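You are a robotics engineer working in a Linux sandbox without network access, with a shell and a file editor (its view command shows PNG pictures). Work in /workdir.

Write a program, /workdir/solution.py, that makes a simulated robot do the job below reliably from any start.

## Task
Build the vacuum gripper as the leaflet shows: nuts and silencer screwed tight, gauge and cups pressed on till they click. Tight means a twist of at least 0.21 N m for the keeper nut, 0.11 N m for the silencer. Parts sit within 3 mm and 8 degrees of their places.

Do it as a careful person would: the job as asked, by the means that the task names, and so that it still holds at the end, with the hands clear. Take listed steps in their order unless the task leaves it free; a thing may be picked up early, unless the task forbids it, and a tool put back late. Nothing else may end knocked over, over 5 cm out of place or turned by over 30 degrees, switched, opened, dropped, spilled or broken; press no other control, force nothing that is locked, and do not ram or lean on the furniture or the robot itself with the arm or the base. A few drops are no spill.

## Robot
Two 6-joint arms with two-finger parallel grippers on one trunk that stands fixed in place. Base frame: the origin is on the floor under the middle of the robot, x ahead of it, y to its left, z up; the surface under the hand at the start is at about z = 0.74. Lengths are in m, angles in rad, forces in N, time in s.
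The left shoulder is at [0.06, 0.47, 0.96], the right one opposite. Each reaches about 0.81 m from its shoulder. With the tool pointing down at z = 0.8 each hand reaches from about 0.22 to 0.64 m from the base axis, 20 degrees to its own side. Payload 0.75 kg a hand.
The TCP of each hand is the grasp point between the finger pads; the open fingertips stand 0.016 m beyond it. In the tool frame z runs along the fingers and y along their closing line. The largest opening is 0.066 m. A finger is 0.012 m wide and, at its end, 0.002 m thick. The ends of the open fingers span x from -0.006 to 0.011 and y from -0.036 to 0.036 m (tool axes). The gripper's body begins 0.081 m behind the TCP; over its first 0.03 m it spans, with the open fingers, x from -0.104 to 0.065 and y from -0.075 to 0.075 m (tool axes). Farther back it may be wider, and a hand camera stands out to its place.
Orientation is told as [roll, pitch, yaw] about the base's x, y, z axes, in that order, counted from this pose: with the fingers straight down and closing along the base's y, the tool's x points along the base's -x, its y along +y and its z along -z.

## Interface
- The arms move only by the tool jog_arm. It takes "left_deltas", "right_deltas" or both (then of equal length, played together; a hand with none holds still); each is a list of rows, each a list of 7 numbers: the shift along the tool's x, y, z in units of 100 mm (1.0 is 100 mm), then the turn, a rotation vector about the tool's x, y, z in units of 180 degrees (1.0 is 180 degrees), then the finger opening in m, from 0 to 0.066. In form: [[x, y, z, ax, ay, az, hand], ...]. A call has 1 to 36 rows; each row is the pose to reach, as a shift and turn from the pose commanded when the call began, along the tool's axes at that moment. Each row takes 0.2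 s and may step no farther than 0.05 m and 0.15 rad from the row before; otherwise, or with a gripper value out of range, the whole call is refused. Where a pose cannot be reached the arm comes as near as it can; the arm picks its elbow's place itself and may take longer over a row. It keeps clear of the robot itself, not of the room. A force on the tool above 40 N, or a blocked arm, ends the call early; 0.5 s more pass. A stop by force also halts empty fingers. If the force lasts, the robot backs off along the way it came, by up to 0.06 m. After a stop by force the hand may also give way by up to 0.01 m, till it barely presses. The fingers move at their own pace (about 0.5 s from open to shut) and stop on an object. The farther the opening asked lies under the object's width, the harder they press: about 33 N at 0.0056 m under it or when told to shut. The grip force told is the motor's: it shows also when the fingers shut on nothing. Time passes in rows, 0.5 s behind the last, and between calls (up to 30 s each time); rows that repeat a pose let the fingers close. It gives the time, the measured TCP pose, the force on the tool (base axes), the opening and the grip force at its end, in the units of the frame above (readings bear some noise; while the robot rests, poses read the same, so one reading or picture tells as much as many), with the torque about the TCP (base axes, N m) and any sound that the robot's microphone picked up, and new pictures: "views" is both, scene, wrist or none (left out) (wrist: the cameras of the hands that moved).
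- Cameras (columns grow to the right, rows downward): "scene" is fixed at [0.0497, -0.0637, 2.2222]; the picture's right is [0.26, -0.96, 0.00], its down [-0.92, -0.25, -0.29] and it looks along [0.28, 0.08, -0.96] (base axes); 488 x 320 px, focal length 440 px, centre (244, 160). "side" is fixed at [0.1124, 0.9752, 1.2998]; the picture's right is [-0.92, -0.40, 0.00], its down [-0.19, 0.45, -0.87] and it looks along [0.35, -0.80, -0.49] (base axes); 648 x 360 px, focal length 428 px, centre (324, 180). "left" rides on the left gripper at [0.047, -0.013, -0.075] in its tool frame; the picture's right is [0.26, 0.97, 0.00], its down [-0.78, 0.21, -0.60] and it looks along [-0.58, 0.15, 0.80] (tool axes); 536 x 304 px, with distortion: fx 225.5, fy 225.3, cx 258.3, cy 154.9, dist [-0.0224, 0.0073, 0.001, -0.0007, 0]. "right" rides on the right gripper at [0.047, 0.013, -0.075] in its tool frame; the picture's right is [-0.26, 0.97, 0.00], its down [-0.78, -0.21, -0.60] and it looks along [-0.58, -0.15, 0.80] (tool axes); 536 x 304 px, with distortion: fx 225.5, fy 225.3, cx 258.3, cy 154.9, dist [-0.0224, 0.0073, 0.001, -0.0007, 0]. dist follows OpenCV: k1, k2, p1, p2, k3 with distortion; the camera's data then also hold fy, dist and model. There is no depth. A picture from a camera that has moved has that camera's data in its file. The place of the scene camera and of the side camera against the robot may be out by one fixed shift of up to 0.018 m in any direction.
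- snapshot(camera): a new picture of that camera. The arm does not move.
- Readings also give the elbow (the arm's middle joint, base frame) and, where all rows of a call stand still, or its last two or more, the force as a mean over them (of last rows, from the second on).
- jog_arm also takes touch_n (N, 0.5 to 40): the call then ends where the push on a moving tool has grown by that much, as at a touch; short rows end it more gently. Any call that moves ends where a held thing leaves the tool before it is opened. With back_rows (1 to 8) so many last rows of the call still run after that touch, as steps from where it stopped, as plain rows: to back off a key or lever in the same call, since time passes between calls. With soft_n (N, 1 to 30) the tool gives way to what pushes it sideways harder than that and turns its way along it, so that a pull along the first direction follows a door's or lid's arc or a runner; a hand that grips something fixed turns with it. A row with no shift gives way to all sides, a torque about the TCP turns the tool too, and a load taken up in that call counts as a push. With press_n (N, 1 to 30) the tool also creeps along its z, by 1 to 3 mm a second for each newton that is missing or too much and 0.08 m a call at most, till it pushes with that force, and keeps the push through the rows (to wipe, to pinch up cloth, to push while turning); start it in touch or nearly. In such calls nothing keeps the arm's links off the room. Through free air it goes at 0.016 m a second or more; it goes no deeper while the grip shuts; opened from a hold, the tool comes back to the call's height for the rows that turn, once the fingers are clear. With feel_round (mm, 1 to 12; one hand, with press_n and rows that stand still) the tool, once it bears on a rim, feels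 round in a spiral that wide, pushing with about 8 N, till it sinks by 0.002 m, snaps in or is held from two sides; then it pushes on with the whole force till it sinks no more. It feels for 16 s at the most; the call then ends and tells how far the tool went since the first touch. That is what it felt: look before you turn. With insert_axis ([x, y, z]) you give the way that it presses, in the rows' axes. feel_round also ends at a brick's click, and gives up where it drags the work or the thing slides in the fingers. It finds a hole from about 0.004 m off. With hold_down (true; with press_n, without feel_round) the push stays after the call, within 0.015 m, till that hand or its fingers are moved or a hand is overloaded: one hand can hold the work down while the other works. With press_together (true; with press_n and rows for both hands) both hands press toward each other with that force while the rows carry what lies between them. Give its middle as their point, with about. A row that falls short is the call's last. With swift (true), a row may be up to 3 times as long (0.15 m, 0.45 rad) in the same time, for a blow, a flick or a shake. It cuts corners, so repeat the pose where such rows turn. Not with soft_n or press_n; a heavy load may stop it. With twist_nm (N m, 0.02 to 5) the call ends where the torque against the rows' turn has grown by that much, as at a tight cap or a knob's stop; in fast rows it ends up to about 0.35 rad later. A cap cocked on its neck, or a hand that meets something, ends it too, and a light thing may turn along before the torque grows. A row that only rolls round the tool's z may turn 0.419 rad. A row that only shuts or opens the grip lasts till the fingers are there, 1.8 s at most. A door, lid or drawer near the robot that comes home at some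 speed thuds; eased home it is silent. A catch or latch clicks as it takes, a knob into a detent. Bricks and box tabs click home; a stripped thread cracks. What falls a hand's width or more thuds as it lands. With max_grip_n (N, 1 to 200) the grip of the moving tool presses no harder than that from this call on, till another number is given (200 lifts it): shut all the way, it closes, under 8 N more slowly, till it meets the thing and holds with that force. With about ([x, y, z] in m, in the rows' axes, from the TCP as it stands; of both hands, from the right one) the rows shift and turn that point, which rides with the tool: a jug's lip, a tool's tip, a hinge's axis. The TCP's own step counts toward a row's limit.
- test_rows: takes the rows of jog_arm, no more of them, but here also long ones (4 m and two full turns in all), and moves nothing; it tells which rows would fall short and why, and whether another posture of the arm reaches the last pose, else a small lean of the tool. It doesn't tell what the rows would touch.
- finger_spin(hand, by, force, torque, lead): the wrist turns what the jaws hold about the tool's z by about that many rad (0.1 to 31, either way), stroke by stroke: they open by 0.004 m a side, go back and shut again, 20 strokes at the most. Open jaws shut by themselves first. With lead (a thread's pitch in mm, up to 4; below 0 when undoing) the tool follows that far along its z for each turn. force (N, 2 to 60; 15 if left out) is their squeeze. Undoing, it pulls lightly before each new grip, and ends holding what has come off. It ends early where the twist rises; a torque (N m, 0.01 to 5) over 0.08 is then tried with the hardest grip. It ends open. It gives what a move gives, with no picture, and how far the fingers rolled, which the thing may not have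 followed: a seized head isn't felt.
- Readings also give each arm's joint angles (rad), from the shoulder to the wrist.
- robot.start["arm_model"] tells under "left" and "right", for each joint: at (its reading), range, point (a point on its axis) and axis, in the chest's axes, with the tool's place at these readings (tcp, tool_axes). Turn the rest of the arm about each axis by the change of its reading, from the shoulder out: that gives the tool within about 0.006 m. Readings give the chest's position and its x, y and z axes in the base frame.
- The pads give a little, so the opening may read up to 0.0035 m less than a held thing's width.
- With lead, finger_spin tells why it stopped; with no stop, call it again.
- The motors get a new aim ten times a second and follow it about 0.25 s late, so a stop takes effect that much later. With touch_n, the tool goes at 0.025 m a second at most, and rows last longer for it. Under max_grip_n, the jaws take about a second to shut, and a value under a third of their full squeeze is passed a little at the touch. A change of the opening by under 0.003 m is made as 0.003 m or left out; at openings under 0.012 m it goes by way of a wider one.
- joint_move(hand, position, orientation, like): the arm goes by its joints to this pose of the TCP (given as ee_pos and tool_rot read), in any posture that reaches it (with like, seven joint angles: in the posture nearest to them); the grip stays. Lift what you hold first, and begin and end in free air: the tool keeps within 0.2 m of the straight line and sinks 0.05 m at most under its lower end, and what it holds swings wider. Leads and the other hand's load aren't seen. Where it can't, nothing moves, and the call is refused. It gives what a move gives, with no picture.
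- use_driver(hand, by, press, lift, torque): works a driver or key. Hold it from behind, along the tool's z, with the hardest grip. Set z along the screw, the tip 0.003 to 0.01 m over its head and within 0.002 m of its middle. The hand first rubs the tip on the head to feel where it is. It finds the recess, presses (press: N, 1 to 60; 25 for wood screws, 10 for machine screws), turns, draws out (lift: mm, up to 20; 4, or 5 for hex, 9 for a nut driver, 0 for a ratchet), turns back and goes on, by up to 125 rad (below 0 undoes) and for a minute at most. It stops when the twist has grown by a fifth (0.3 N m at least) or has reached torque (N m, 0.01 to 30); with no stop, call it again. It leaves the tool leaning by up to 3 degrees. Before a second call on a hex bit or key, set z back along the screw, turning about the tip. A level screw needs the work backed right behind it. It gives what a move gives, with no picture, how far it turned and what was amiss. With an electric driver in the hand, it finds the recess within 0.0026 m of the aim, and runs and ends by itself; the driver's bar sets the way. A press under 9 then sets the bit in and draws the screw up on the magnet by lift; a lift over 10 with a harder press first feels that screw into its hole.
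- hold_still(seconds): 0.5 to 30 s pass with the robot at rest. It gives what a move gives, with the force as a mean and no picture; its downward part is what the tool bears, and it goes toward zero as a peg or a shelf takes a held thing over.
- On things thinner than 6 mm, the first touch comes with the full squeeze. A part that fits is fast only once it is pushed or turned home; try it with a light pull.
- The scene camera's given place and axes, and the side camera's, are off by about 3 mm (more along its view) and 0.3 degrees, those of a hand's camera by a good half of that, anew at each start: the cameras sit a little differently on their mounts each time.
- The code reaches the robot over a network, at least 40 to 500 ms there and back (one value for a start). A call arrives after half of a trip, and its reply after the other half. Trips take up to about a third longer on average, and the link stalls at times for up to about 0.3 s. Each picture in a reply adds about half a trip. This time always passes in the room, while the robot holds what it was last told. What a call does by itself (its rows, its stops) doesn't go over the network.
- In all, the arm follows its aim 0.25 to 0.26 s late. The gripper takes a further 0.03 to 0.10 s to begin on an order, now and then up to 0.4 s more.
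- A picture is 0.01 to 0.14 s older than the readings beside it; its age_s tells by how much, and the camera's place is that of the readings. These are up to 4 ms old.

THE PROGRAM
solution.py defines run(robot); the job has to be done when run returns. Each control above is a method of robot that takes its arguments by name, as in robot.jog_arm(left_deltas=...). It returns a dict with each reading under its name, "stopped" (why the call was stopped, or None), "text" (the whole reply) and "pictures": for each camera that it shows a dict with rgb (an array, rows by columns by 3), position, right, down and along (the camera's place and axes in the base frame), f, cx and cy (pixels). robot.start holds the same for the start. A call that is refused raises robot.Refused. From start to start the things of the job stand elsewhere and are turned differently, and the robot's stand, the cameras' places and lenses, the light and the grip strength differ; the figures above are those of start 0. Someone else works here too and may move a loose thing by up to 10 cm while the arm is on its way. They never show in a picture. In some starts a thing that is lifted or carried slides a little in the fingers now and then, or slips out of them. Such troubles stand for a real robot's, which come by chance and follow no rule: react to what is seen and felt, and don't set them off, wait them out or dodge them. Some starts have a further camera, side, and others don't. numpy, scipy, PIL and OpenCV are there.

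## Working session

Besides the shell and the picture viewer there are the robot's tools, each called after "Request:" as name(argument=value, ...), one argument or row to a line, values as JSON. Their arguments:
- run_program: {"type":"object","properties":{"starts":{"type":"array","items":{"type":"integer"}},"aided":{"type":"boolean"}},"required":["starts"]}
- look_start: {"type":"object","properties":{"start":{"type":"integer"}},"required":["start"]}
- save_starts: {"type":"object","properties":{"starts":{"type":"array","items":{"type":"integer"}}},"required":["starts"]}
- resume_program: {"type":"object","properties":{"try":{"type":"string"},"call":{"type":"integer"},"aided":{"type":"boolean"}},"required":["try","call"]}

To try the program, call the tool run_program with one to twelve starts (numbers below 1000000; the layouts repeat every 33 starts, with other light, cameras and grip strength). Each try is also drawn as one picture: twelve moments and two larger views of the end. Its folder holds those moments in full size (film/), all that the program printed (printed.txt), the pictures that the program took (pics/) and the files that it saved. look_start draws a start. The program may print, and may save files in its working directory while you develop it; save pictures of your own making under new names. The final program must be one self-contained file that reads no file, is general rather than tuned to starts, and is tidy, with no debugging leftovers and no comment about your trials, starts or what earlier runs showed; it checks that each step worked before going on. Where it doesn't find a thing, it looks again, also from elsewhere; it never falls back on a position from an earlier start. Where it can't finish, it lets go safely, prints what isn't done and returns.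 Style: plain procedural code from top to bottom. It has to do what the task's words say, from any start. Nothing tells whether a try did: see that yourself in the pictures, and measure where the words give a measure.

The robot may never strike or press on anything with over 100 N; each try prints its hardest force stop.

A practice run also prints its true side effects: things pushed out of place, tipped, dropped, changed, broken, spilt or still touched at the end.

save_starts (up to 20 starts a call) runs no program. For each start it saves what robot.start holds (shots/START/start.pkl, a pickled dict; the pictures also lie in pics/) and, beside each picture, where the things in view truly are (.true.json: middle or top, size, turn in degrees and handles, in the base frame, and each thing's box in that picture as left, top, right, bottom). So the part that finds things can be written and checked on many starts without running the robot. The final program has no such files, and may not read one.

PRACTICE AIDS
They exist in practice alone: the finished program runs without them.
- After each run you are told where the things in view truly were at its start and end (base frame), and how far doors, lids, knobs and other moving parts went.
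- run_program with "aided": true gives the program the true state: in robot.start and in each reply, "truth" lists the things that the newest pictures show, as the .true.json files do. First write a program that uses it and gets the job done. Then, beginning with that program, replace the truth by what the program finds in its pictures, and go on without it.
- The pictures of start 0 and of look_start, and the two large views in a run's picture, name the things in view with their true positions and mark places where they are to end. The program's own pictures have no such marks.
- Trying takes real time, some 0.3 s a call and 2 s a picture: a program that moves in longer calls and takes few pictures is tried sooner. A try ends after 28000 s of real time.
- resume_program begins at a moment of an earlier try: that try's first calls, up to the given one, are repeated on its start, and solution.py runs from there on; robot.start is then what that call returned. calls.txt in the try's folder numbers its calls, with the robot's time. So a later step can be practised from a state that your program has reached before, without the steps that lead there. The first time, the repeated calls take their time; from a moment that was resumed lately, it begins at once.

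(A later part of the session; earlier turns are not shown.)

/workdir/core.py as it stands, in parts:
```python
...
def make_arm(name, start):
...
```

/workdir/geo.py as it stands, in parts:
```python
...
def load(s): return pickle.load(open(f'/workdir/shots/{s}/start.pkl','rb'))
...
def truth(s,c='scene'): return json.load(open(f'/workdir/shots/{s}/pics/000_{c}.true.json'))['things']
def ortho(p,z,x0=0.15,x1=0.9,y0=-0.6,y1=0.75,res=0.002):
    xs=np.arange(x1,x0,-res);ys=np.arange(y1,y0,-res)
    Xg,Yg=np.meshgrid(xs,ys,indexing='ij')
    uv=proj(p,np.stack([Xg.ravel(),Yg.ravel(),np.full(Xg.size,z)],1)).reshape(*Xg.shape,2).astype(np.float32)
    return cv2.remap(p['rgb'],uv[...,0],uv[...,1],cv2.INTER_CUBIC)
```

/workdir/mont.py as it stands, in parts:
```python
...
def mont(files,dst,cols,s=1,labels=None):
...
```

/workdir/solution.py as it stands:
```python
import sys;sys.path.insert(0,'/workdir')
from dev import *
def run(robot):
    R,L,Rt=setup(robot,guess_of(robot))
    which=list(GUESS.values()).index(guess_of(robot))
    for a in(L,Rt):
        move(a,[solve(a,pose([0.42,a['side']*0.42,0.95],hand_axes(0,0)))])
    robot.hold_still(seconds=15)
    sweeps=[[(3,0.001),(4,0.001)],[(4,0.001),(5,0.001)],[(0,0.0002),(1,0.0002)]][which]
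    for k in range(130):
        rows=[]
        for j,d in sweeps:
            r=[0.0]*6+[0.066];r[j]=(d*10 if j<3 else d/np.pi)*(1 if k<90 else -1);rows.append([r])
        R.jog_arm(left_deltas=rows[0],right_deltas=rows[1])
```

View /workdir/start0/pics/000_scene.png

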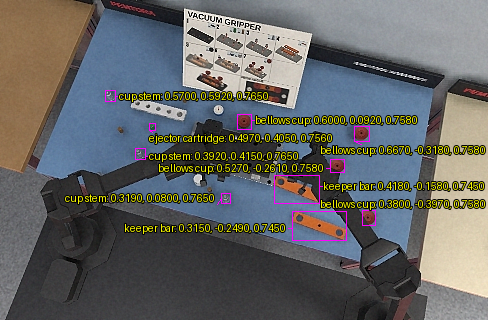

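View /workdir/start0/pics/000_side.png

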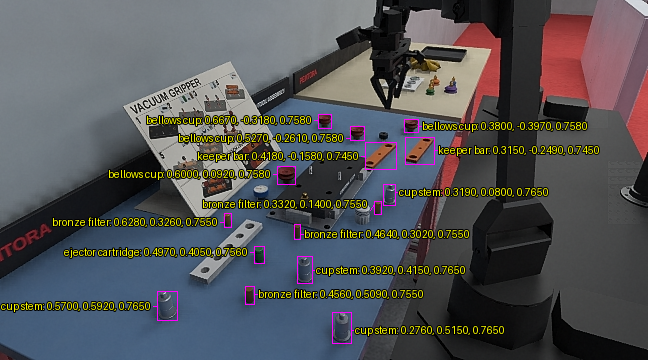

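```bash
cd /workdir && cat geo.py mont.py build.py cal6.py && python -c "
import geo
for t in geo.truth(0): print(t)
"; ls runs | head -40; ls shots/0 shots/0/pics
```

```text
import numpy as np,cv2,pickle,json
def load(s): return pickle.load(open(f'/workdir/shots/{s}/start.pkl','rb'))
def ray(p,u,v):
    x=np.array([[[u,v]]],float)
    K=np.array([[p['f'],0,p['cx']],[0,p.get('fy',p['f']),p['cy']],[0,0,1]])
    n=cv2.undistortPoints(x,K,np.array(p.get('dist',np.zeros(5)),float))[0,0]
    d=n[0]*np.array(p['right'])+n[1]*np.array(p['down'])+np.array(p['along'])
    return np.array(p['position']),d/np.linalg.norm(d)
def onz(p,u,v,z):
    o,d=ray(p,u,v);return o+d*(z-o[2])/d[2]
def tri(rs):
    A=np.zeros((3,3));b=np.zeros(3)
    for o,d in rs:
        M=np.eye(3)-np.outer(d,d);A+=M;b+=M@o
    return np.linalg.solve(A,b)
def proj(p,X):
    X=np.atleast_2d(X)-np.array(p['position'])
    x=X@np.array(p['right']);y=X@np.array(p['down']);z=X@np.array(p['along'])
    x=x/z;y=y/z
    if 'dist' in p:
        k1,k2,p1,p2,k3=p['dist'];r2=x*x+y*y;g=1+k1*r2+k2*r2*r2
        x,y=x*g+2*p1*x*y+p2*(r2+2*x*x),y*g+p1*(r2+2*y*y)+2*p2*x*y
    return np.stack([p['f']*x+p['cx'],p.get('fy',p['f'])*y+p['cy']],-1)
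def truth(s,c='scene'): return json.load(open(f'/workdir/shots/{s}/pics/000_{c}.true.json'))['things']
def ortho(p,z,x0=0.15,x1=0.9,y0=-0.6,y1=0.75,res=0.002):
    xs=np.arange(x1,x0,-res);ys=np.arange(y1,y0,-res)
    Xg,Yg=np.meshgrid(xs,ys,indexing='ij')
    uv=proj(p,np.stack([Xg.ravel(),Yg.ravel(),np.full(Xg.size,z)],1)).reshape(*Xg.shape,2).astype(np.float32)
    return cv2.remap(p['rgb'],uv[...,0],uv[...,1],cv2.INTER_CUBIC)
import cv2,numpy as np,sys
def mont(files,dst,cols,s=1,labels=None):
    ims=[]
    for i,f in enumerate(files):
        im=cv2.imread(f) if isinstance(f,str) else f
        if im is None: continue
        im=cv2.resize(im,None,fx=s,fy=s,interpolation=cv2.INTER_CUBIC) if s!=1 else im.copy()
        lab=labels[i] if labels else (f[-28:] if isinstance(f,str) else str(i))
        cv2.putText(im,lab,(3,14),cv2.FONT_HERSHEY_SIMPLEX,0.45,(0,255,255),1)
        ims.append(im)
    h=max(i.shape[0] for i in ims);w=max(i.shape[1] for i in ims)
    rows=(len(ims)+cols-1)//cols
    M=np.zeros((rows*h,cols*w,3),np.uint8)
    for i,im in enumerate(ims):
        M[i//cols*h:i//cols*h+im.shape[0],i%cols*w:i%cols*w+im.shape[1]]=im
    cv2.imwrite(dst,M)
if __name__=='__main__':
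    mont(sys.argv[4:],sys.argv[1],int(sys.argv[2]),float(sys.argv[3]))
import glob,sys
def build(dst='/workdir/core.py'):
    s='\n\n'.join(open(f).read().rstrip('\n')+'\n' for f in sorted(glob.glob('/workdir/src/*.py')))
    open(dst,'w').write(s)
if __name__=='__main__': build(*sys.argv[1:])
from core import *
import geo,vis,mont,pickle
ims=[];labs=[];out={}
for s in range(33):
    st=geo.load(s);best=None
    for cam in('side','scene'):
        if cam not in st['pictures']: continue
        v=make_view(st['pictures'][cam]);back=v['T'][:3,:3].T
        S=np.zeros((6,3));S[:3]=back*[0.025,0.04,0.005]
        for x in(0.40,0.46,0.52):
            for y in(-0.1,0,0.1):
                f=fit(v,PLATE,inverse(v['T'])@pose([x,y,PLATE_TOP]),S,(),2)
                if f and f['count']>25 and (best is None or f['match']>best[0]['match']): best=(f,v,cam)
    f,v,cam=best;W=v['T']@f['T'];out[s]=W[:3,3]
    h=int(0.2*v['K'][0,0]/f['T'][2,3]);ims.append(cv2.resize(vis.draw(v,[(PLATE,f['T'],(0,255,0))],2,crop=(*pixels(v,f['T'][:3,3]),h),mask=False),(200,200),interpolation=cv2.INTER_AREA));labs.append('%d %.3f %.3f'%(s,*W[:2,3]))
    print(s,cam[:2],'%.2f %.3f %.3f'%(f['match'],*W[:2,3]),end=' | ')
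pickle.dump(out,open('plates.pkl','wb'));mont.mont(ims,'v/a.png',9,1,labs)
{'name': 'bronze filter', 'centre': [0.628, 0.326, 0.755], 'size': [0.014, 0.014, 0.03], 'yaw': 137.0, 'tilt': 0, 'foot_top_z': [0.74, 0.77]}
{'name': 'cup stem', 'centre': [0.276, 0.515, 0.765], 'size': [0.03, 0.03, 0.05], 'yaw': -95.0, 'tilt': 0, 'foot_top_z': [0.74, 0.79]}
{'name': 'bronze filter', 'centre': [0.464, 0.302, 0.755], 'size': [0.014, 0.014, 0.03], 'yaw': -126.0, 'tilt': 0, 'foot_top_z': [0.74, 0.77]}
{'name': 'cup stem', 'centre': [0.57, 0.592, 0.765], 'size': [0.03, 0.03, 0.05], 'yaw': 141.0, 'tilt': 0, 'foot_top_z': [0.74, 0.79], 'box': [105, 90, 115, 101]}
{'name': 'bronze filter', 'centre': [0.332, 0.14, 0.755], 'size': [0.014, 0.014, 0.03], 'yaw': -10.0, 'tilt': 0, 'foot_top_z': [0.74, 0.77]}
{'name': 'cup stem', 'centre': [0.392, 0.415, 0.765], 'size': [0.03, 0.03, 0.05], 'yaw': -36.0, 'tilt': 0, 'foot_top_z': [0.74, 0.79], 'box': [135, 148, 145, 159]}
{'name': 'bronze filter', 'centre': [0.456, 0.509, 0.755], 'size': [0.014, 0.014, 0.03], 'yaw': -3.0, 'tilt': 0, 'foot_top_z': [0.74, 0.77]}
{'name': 'cup stem', 'centre': [0.319, 0.08, 0.765], 'size': [0.03, 0.03, 0.05], 'yaw': 104.0, 'tilt': 0, 'foot_top_z': [0.74, 0.79], 'box': [221, 193, 230, 203]}
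{'name': 'keeper bar', 'centre': [0.418, -0.158, 0.745], 'size': [0.18, 0.036, 0.01], 'yaw': 83.0, 'tilt': 0, 'foot_top_z': [0.74, 0.75], 'box': [274, 175, 319, 203]}
{'name': 'keeper bar', 'centre': [0.315, -0.249, 0.745], 'size': [0.18, 0.036, 0.01], 'yaw': 85.0, 'tilt': 0, 'foot_top_z': [0.74, 0.75], 'box': [292, 211, 346, 240]}
{'name': 'ejector cartridge', 'centre': [0.497, 0.405, 0.756], 'size': [0.018, 0.018, 0.032], 'yaw': 8.0, 'tilt': 0, 'foot_top_z': [0.74, 0.772], 'box': [149, 123, 155, 130]}
{'name': 'bellows cup', 'centre': [0.6, 0.092, 0.758], 'size': [0.048, 0.048, 0.036], 'yaw': -62.0, 'tilt': 0, 'foot_top_z': [0.74, 0.776], 'box': [237, 114, 251, 129]}
{'name': 'bellows cup', 'centre': [0.667, -0.318, 0.758], 'size': [0.048, 0.048, 0.036], 'yaw': 82.0, 'tilt': 0, 'foot_top_z': [0.74, 0.776], 'box': [354, 126, 369, 141]}
{'name': 'bellows cup', 'centre': [0.38, -0.397, 0.758], 'size': [0.048, 0.048, 0.036], 'yaw': 1.0, 'tilt': 0, 'foot_top_z': [0.74, 0.776], 'box': [362, 210, 375, 225]}
{'name': 'bellows cup', 'centre': [0.527, -0.261, 0.758], 'size': [0.048, 0.048, 0.036], 'yaw': -42.0, 'tilt': 0, 'foot_top_z': [0.74, 0.776], 'box': [330, 159, 344, 172]}
{'name': 'keeper nut', 'centre': [0.508, -0.102, 0.75], 'size': [0.03, 0.03, 0.021], 'yaw': 4.0, 'tilt': 0, 'foot_top_z': [0.74, 0.761]}
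003_start0
004_start0
005_start0
005_start1
006_start0
007_start0
007_start12
007_start4
008_start0
008_start4
009_start4
010_start0
010_start12
010_start4
011_start0
011_start12
011_start4
shots/0:
pics
start.pkl

shots/0/pics:
000_left.json
000_left.png
000_left.true.json
000_right.json
000_right.png
000_right.true.json
000_scene.json
000_scene.png
000_scene.true.json
000_side.json
000_side.png
000_side.true.json
```

```bash
cd /workdir && ls /tmp/fits.pkl && cat bundle.py ds.py && time python cal5.py 2>&1 | tail -30
```

```text
/tmp/fits.pkl
from core import *
def all_edges(view,model,T,steps=None):
    rows=[];out=[]
    for j,(shape,local) in enumerate(model):
        B=T@local;eye=inverse(B)[:3,3]
        prims=[('rings',r) for r in shape['rings']]+[('walls',w) for w in shape['walls']]+[('lines',l) for l in shape['lines']]
        for m,(kind,pr) in enumerate(prims):
            sh=dict(rings=[],walls=[],lines=[]);sh[kind]=[pr]
            size=2*math.pi*pr[1] if kind=='rings' else math.hypot(pr[2]-pr[0],pr[3]-pr[1]) if kind=='walls' else np.linalg.norm(np.subtract(pr[1],pr[0]))
            n=steps[len(out)] if steps else max(1,int(size/(2.5*max(B[2,3],0.07)/view['K'][0,0])))
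            out.append(n);e=shape_edges(sh,eye,size/(n+0.5));R=B[:3,:3]
            rows.append(np.column_stack([apply(B,e[:,:3]),e[:,3:6]@R.T,e[:,6:9]@R.T,e[:,9],np.full(len(e),j*100+m)]))
    return np.vstack(rows),out
def adjust(views,maker,d,free,iters=4,sd=1.0,report=True):
    """views: dicts with view,T(prior),S,lot,others"""
    d=dict(d);d0=dict(d)
    for it in range(iters):
        reach,slack=[(3,1.2),(2,0.8),(2,0.5)][min(it,2)]
        H=np.eye(len(free))/sd**2;g=-np.array([d[k]-d0[k] for k in free])/sd**2;stats={}
        M=maker(d);Md=[maker({**d,k:d[k]+0.02}) for k in free]
        for o in views:
            v=o['view'];f=fine_fit(v,M,o['T'],o['S'],o.get('others',()),o['lot'])
            if f is None: continue
            o['f']=f;B=f['T'];tw=np.r_[B[:3,3]-o['T'][:3,3],turn_vector(B[:3,:3]@o['T'][:3,:3].T)];o['lot']=np.linalg.lstsq(o['S'],tw,rcond=None)[0]
            rows,steps=all_edges(v,M,B);ok=in_sight(v,rows[:,:3])&~behind(rows[:,:3],[(s,B@l) for s,l in M]+list(o.get('others',())))
            r=rows[ok];P=r[:,:3];uv=pixels(v,P)
            n=unit((pixels(v,P+1e-4*r[:,3:6])-uv)[:,::-1]*[1,-1]);n*=np.where(((pixels(v,P+1e-4*r[:,6:9])-uv)*n).sum(1)<0,-1,1)[:,None]
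            off,st=nearest_edges(v,uv,n,r[:,9],reach)
            Jp=np.einsum('ni,nik->nk',n,pixel_jacobian(v,P,B[:3,3],o['S']))
            cols=[]
            for m in Md:
                r2=all_edges(v,m,B,steps)[0]
                cols.append(((pixels(v,r2[ok,:3])-uv)*n).sum(1)/0.02 if len(r2)==len(rows) else np.zeros(len(uv)))
            Jd=np.array(cols).T
            w=st**2/(1+(off/(1.5*slack))**2)**2/(2*slack)**2
            A=(Jp.T*w)@Jp+np.eye(Jp.shape[1]);C=(Jd.T*w)@Jp;ga=Jp.T@(w*off)-o['lot']
            H+=(Jd.T*w)@Jd-C@np.linalg.solve(A,C.T);g+=Jd.T@(w*off)-C@np.linalg.solve(A,ga)
            for i,a,b in zip(r[:,10],off,st): stats.setdefault(int(i),[]).append((a,b))
        step=np.linalg.solve(H,g)
        for k,s in zip(free,step): d[k]+=s
    sg=np.sqrt(np.diag(np.linalg.inv(H)))
    if report:
        print(' '.join('%s=%.2f(%.2f)'%(k,d[k],s) for k,s in zip(free,sg)))
        print(' | '.join('%d: n%d m%.2f o%.2f'%(i,len(x),np.mean([b*np.exp(-a*a) for a,b in x]),np.median([a for a,b in x if b>0.5] or [9])) for i,x in sorted(stats.items())))
    return d
import pickle,numpy as np
_c={}
def log(s,run='007'):
    if (run,s) not in _c: _c[(run,s)]=pickle.load(open(f'/workdir/runs/{run}_start{s}/log.pkl','rb'))
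    return _c[(run,s)]
def pics(s,tags=None,run='007'):
    out=[]
    for i,e in enumerate(log(s,run)):
        for k,p in (e['r'].get('pictures') or {}).items():
            if k in('left','right') and (tags is None or e['tag'] in tags): out.append((i,e['tag'],k,p,e))
    return out
  arrmean = um.true_divide(arrmean, div, out=arrmean,
numpy/_core/_methods.py:214: RuntimeWarning: invalid value encountered in scalar divide
  ret = ret.dtype.type(ret / rcount)
0 [0.48678866 0.09252448 0.78654627] [array([ -8.,  -1.,  -7.,  62., -17., -14.]), array([  2.,   7.,  -3., -53.,  21.,  16.])]
4 [4.78889818e-01 8.90317234e-05 7.86111607e-01] [array([ 21.,   0.,   6., -54.,  16., -44.]), array([  9.,   0.,   1., -22.,  23., -13.])]
12 [0.38778866 0.00245261 0.78729345] [array([-16.,  -3.,  -7.,  24.,  23.,  34.]), array([-29.,  -6.,   2.,  84., -17.,  -8.])]
filter 15 [-0.1 -0.5] [4.8 3.8]
r=6.96(0.03) r0=6.94(0.10) r1=6.94(0.07) h=28.37(0.24)
0: n165 m0.87 o-0.07 | 1: n197 m0.78 o0.12 | 2: n403 m0.95 o-0.04
cartridge 2 [ 4.2 -6.2] [3.1 1. ]
r=8.93(0.13) r0=9.06(0.24) r1=8.07(0.14) h=31.65(0.55)
0: n36 m0.81 o0.03 | 1: n61 m0.50 o-0.13 | 2: n68 m0.66 o-0.03
stem 13 [1.4 1. ] [4.7 2.7]
fh=3.01(0.76) fr=15.02(0.09) r=10.99(0.07) h=38.22(0.62) r1=11.05(0.07) pr=4.68(0.12) ph=50.00(0.59) pr1=3.81(0.07)
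0: n401 m0.82 o0.02 | 1: n393 m0.81 o-0.00 | 2: n153 m0.75 o-0.00 | 3: n399 m0.58 o0.00 | 4: n79 m0.48 o0.15
cup 15 [-4.   0.2] [3.8 4.2]
sr=9.00(0.32) bh=22.14(0.62) br=23.28(0.11) h=36.15(0.57) r=23.86(0.10) hh=32.00(1.50) hr=3.50(1.50)
0: n1036 m0.87 o-0.02 | 1: n517 m0.83 o0.03 | 3: n14 m0.40 o0.48
nut 6 [-0.2 -3.2] [3.1 5.1]
bh=7.61(0.87) r=14.47(0.10) h=20.72(0.80) hr=4.18(0.10)
0: n269 m0.77 o-0.08 | 1: n143 m0.75 o0.08 | 2: n79 m0.86 o-0.04 | 3: n62 m0.83 o0.12
bar 2 [-3.7 -2.8] [1.6 3.4]
hx=18.01(0.17) hy=90.10(0.82) h=10.17(1.17) cr=4.65(0.15) er=12.28(0.20) ey=70.29(0.65)
0: n30 m0.98 o-0.02 | 1: n60 m0.99 o0.04 | 2: n13 m0.97 o-0.02 | 3: n13 m0.97 o0.07 | 100: n36 m0.70 o-0.06 | 200: n28 m0.92 o-0.02 | 300: n21 m0.75 o0.03
gauge 0 nan nan
bh=14.00(1.50) r=20.00(1.50) h=30.00(1.50) dr=18.00(1.50)

silencer 1 [ 12.7 -12. ] [0. 0.]
r=16.60(0.26) r2=16.09(0.25) r1=14.39(0.25) h=41.40(0.54)
0: n41 m0.71 o-0.04 | 1: n25 m0.47 o-0.09 | 2: n14 m0.81 o-0.05 | 3: n16 m0.72 o-0.06
real	0m24.653s
user	0m21.375s
sys	0m1.788s
```

View /workdir/v/a.png

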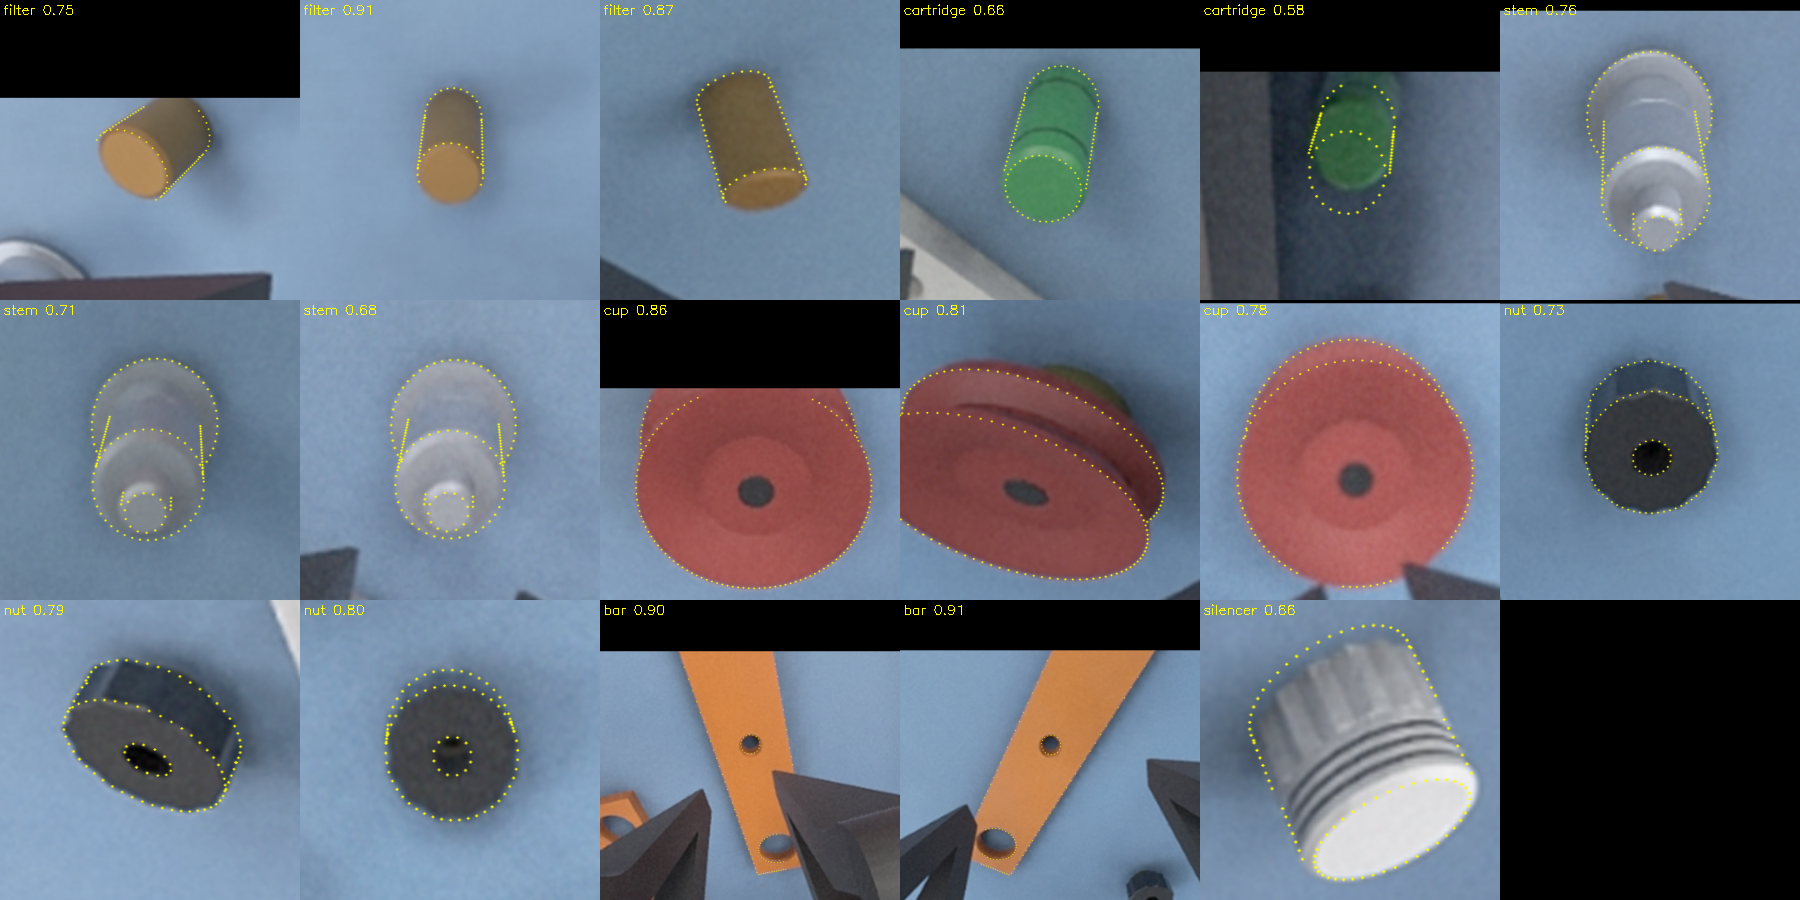

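```bash
cd /workdir && python - <<'E'
from core import *
import geo,pickle
st=geo.load(0);a=make_arm('left',st);print(a['range'],a['upper'],a['fore'],a['tool'])
print(pickle.load(open('plates.pkl','rb'))[0])
E
cat runs/011_start0/printed.txt | tail -5; ls runs/011_start0 runs/011_start0/film | head -30; grep -n "def \|press\|kp" solution.py | head
```

```text
[[-3.05433  3.05433]
 [-1.81514  1.22173]
 [ 0.03491  3.10669]
 [-3.05433  3.05433]
 [-1.8326   2.19911]
 [-3.05433  3.05433]] [ 0.05955991 -0.          0.29995639] 0.3000499458423547 0.19971725013127933
[0.49213314 0.09913601 0.78002134]
runs/011_start0:
calls.txt
film
film.png
log.pkl
pics
printed.txt
solution.py

runs/011_start0/film:
00_0s.png
01_21s.png
02_37s.png
03_47s.png
04_57s.png
05_73s.png
06_83s.png
07_98s.png
08_110s.png
09_123s.png
10_145s.png
11_155s.png
3:def run(robot):
```

```bash
cd /workdir && python - <<'E'
import geo,mont,cv2,numpy as np,pickle
P=pickle.load(open('plates.pkl','rb'))
ims=[];labs=[]
for s in range(0,33,3):
    st=geo.load(s);im=geo.ortho(st['pictures']['scene'],0.75,x0=0.05,x1=0.9,y0=-0.65,y1=0.75,res=0.0025)[...,::-1]
    ims.append(im);labs.append(str(s))
mont.mont(ims,'v/a.png',3,1,labs)
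E
```

```text
(no output)
```

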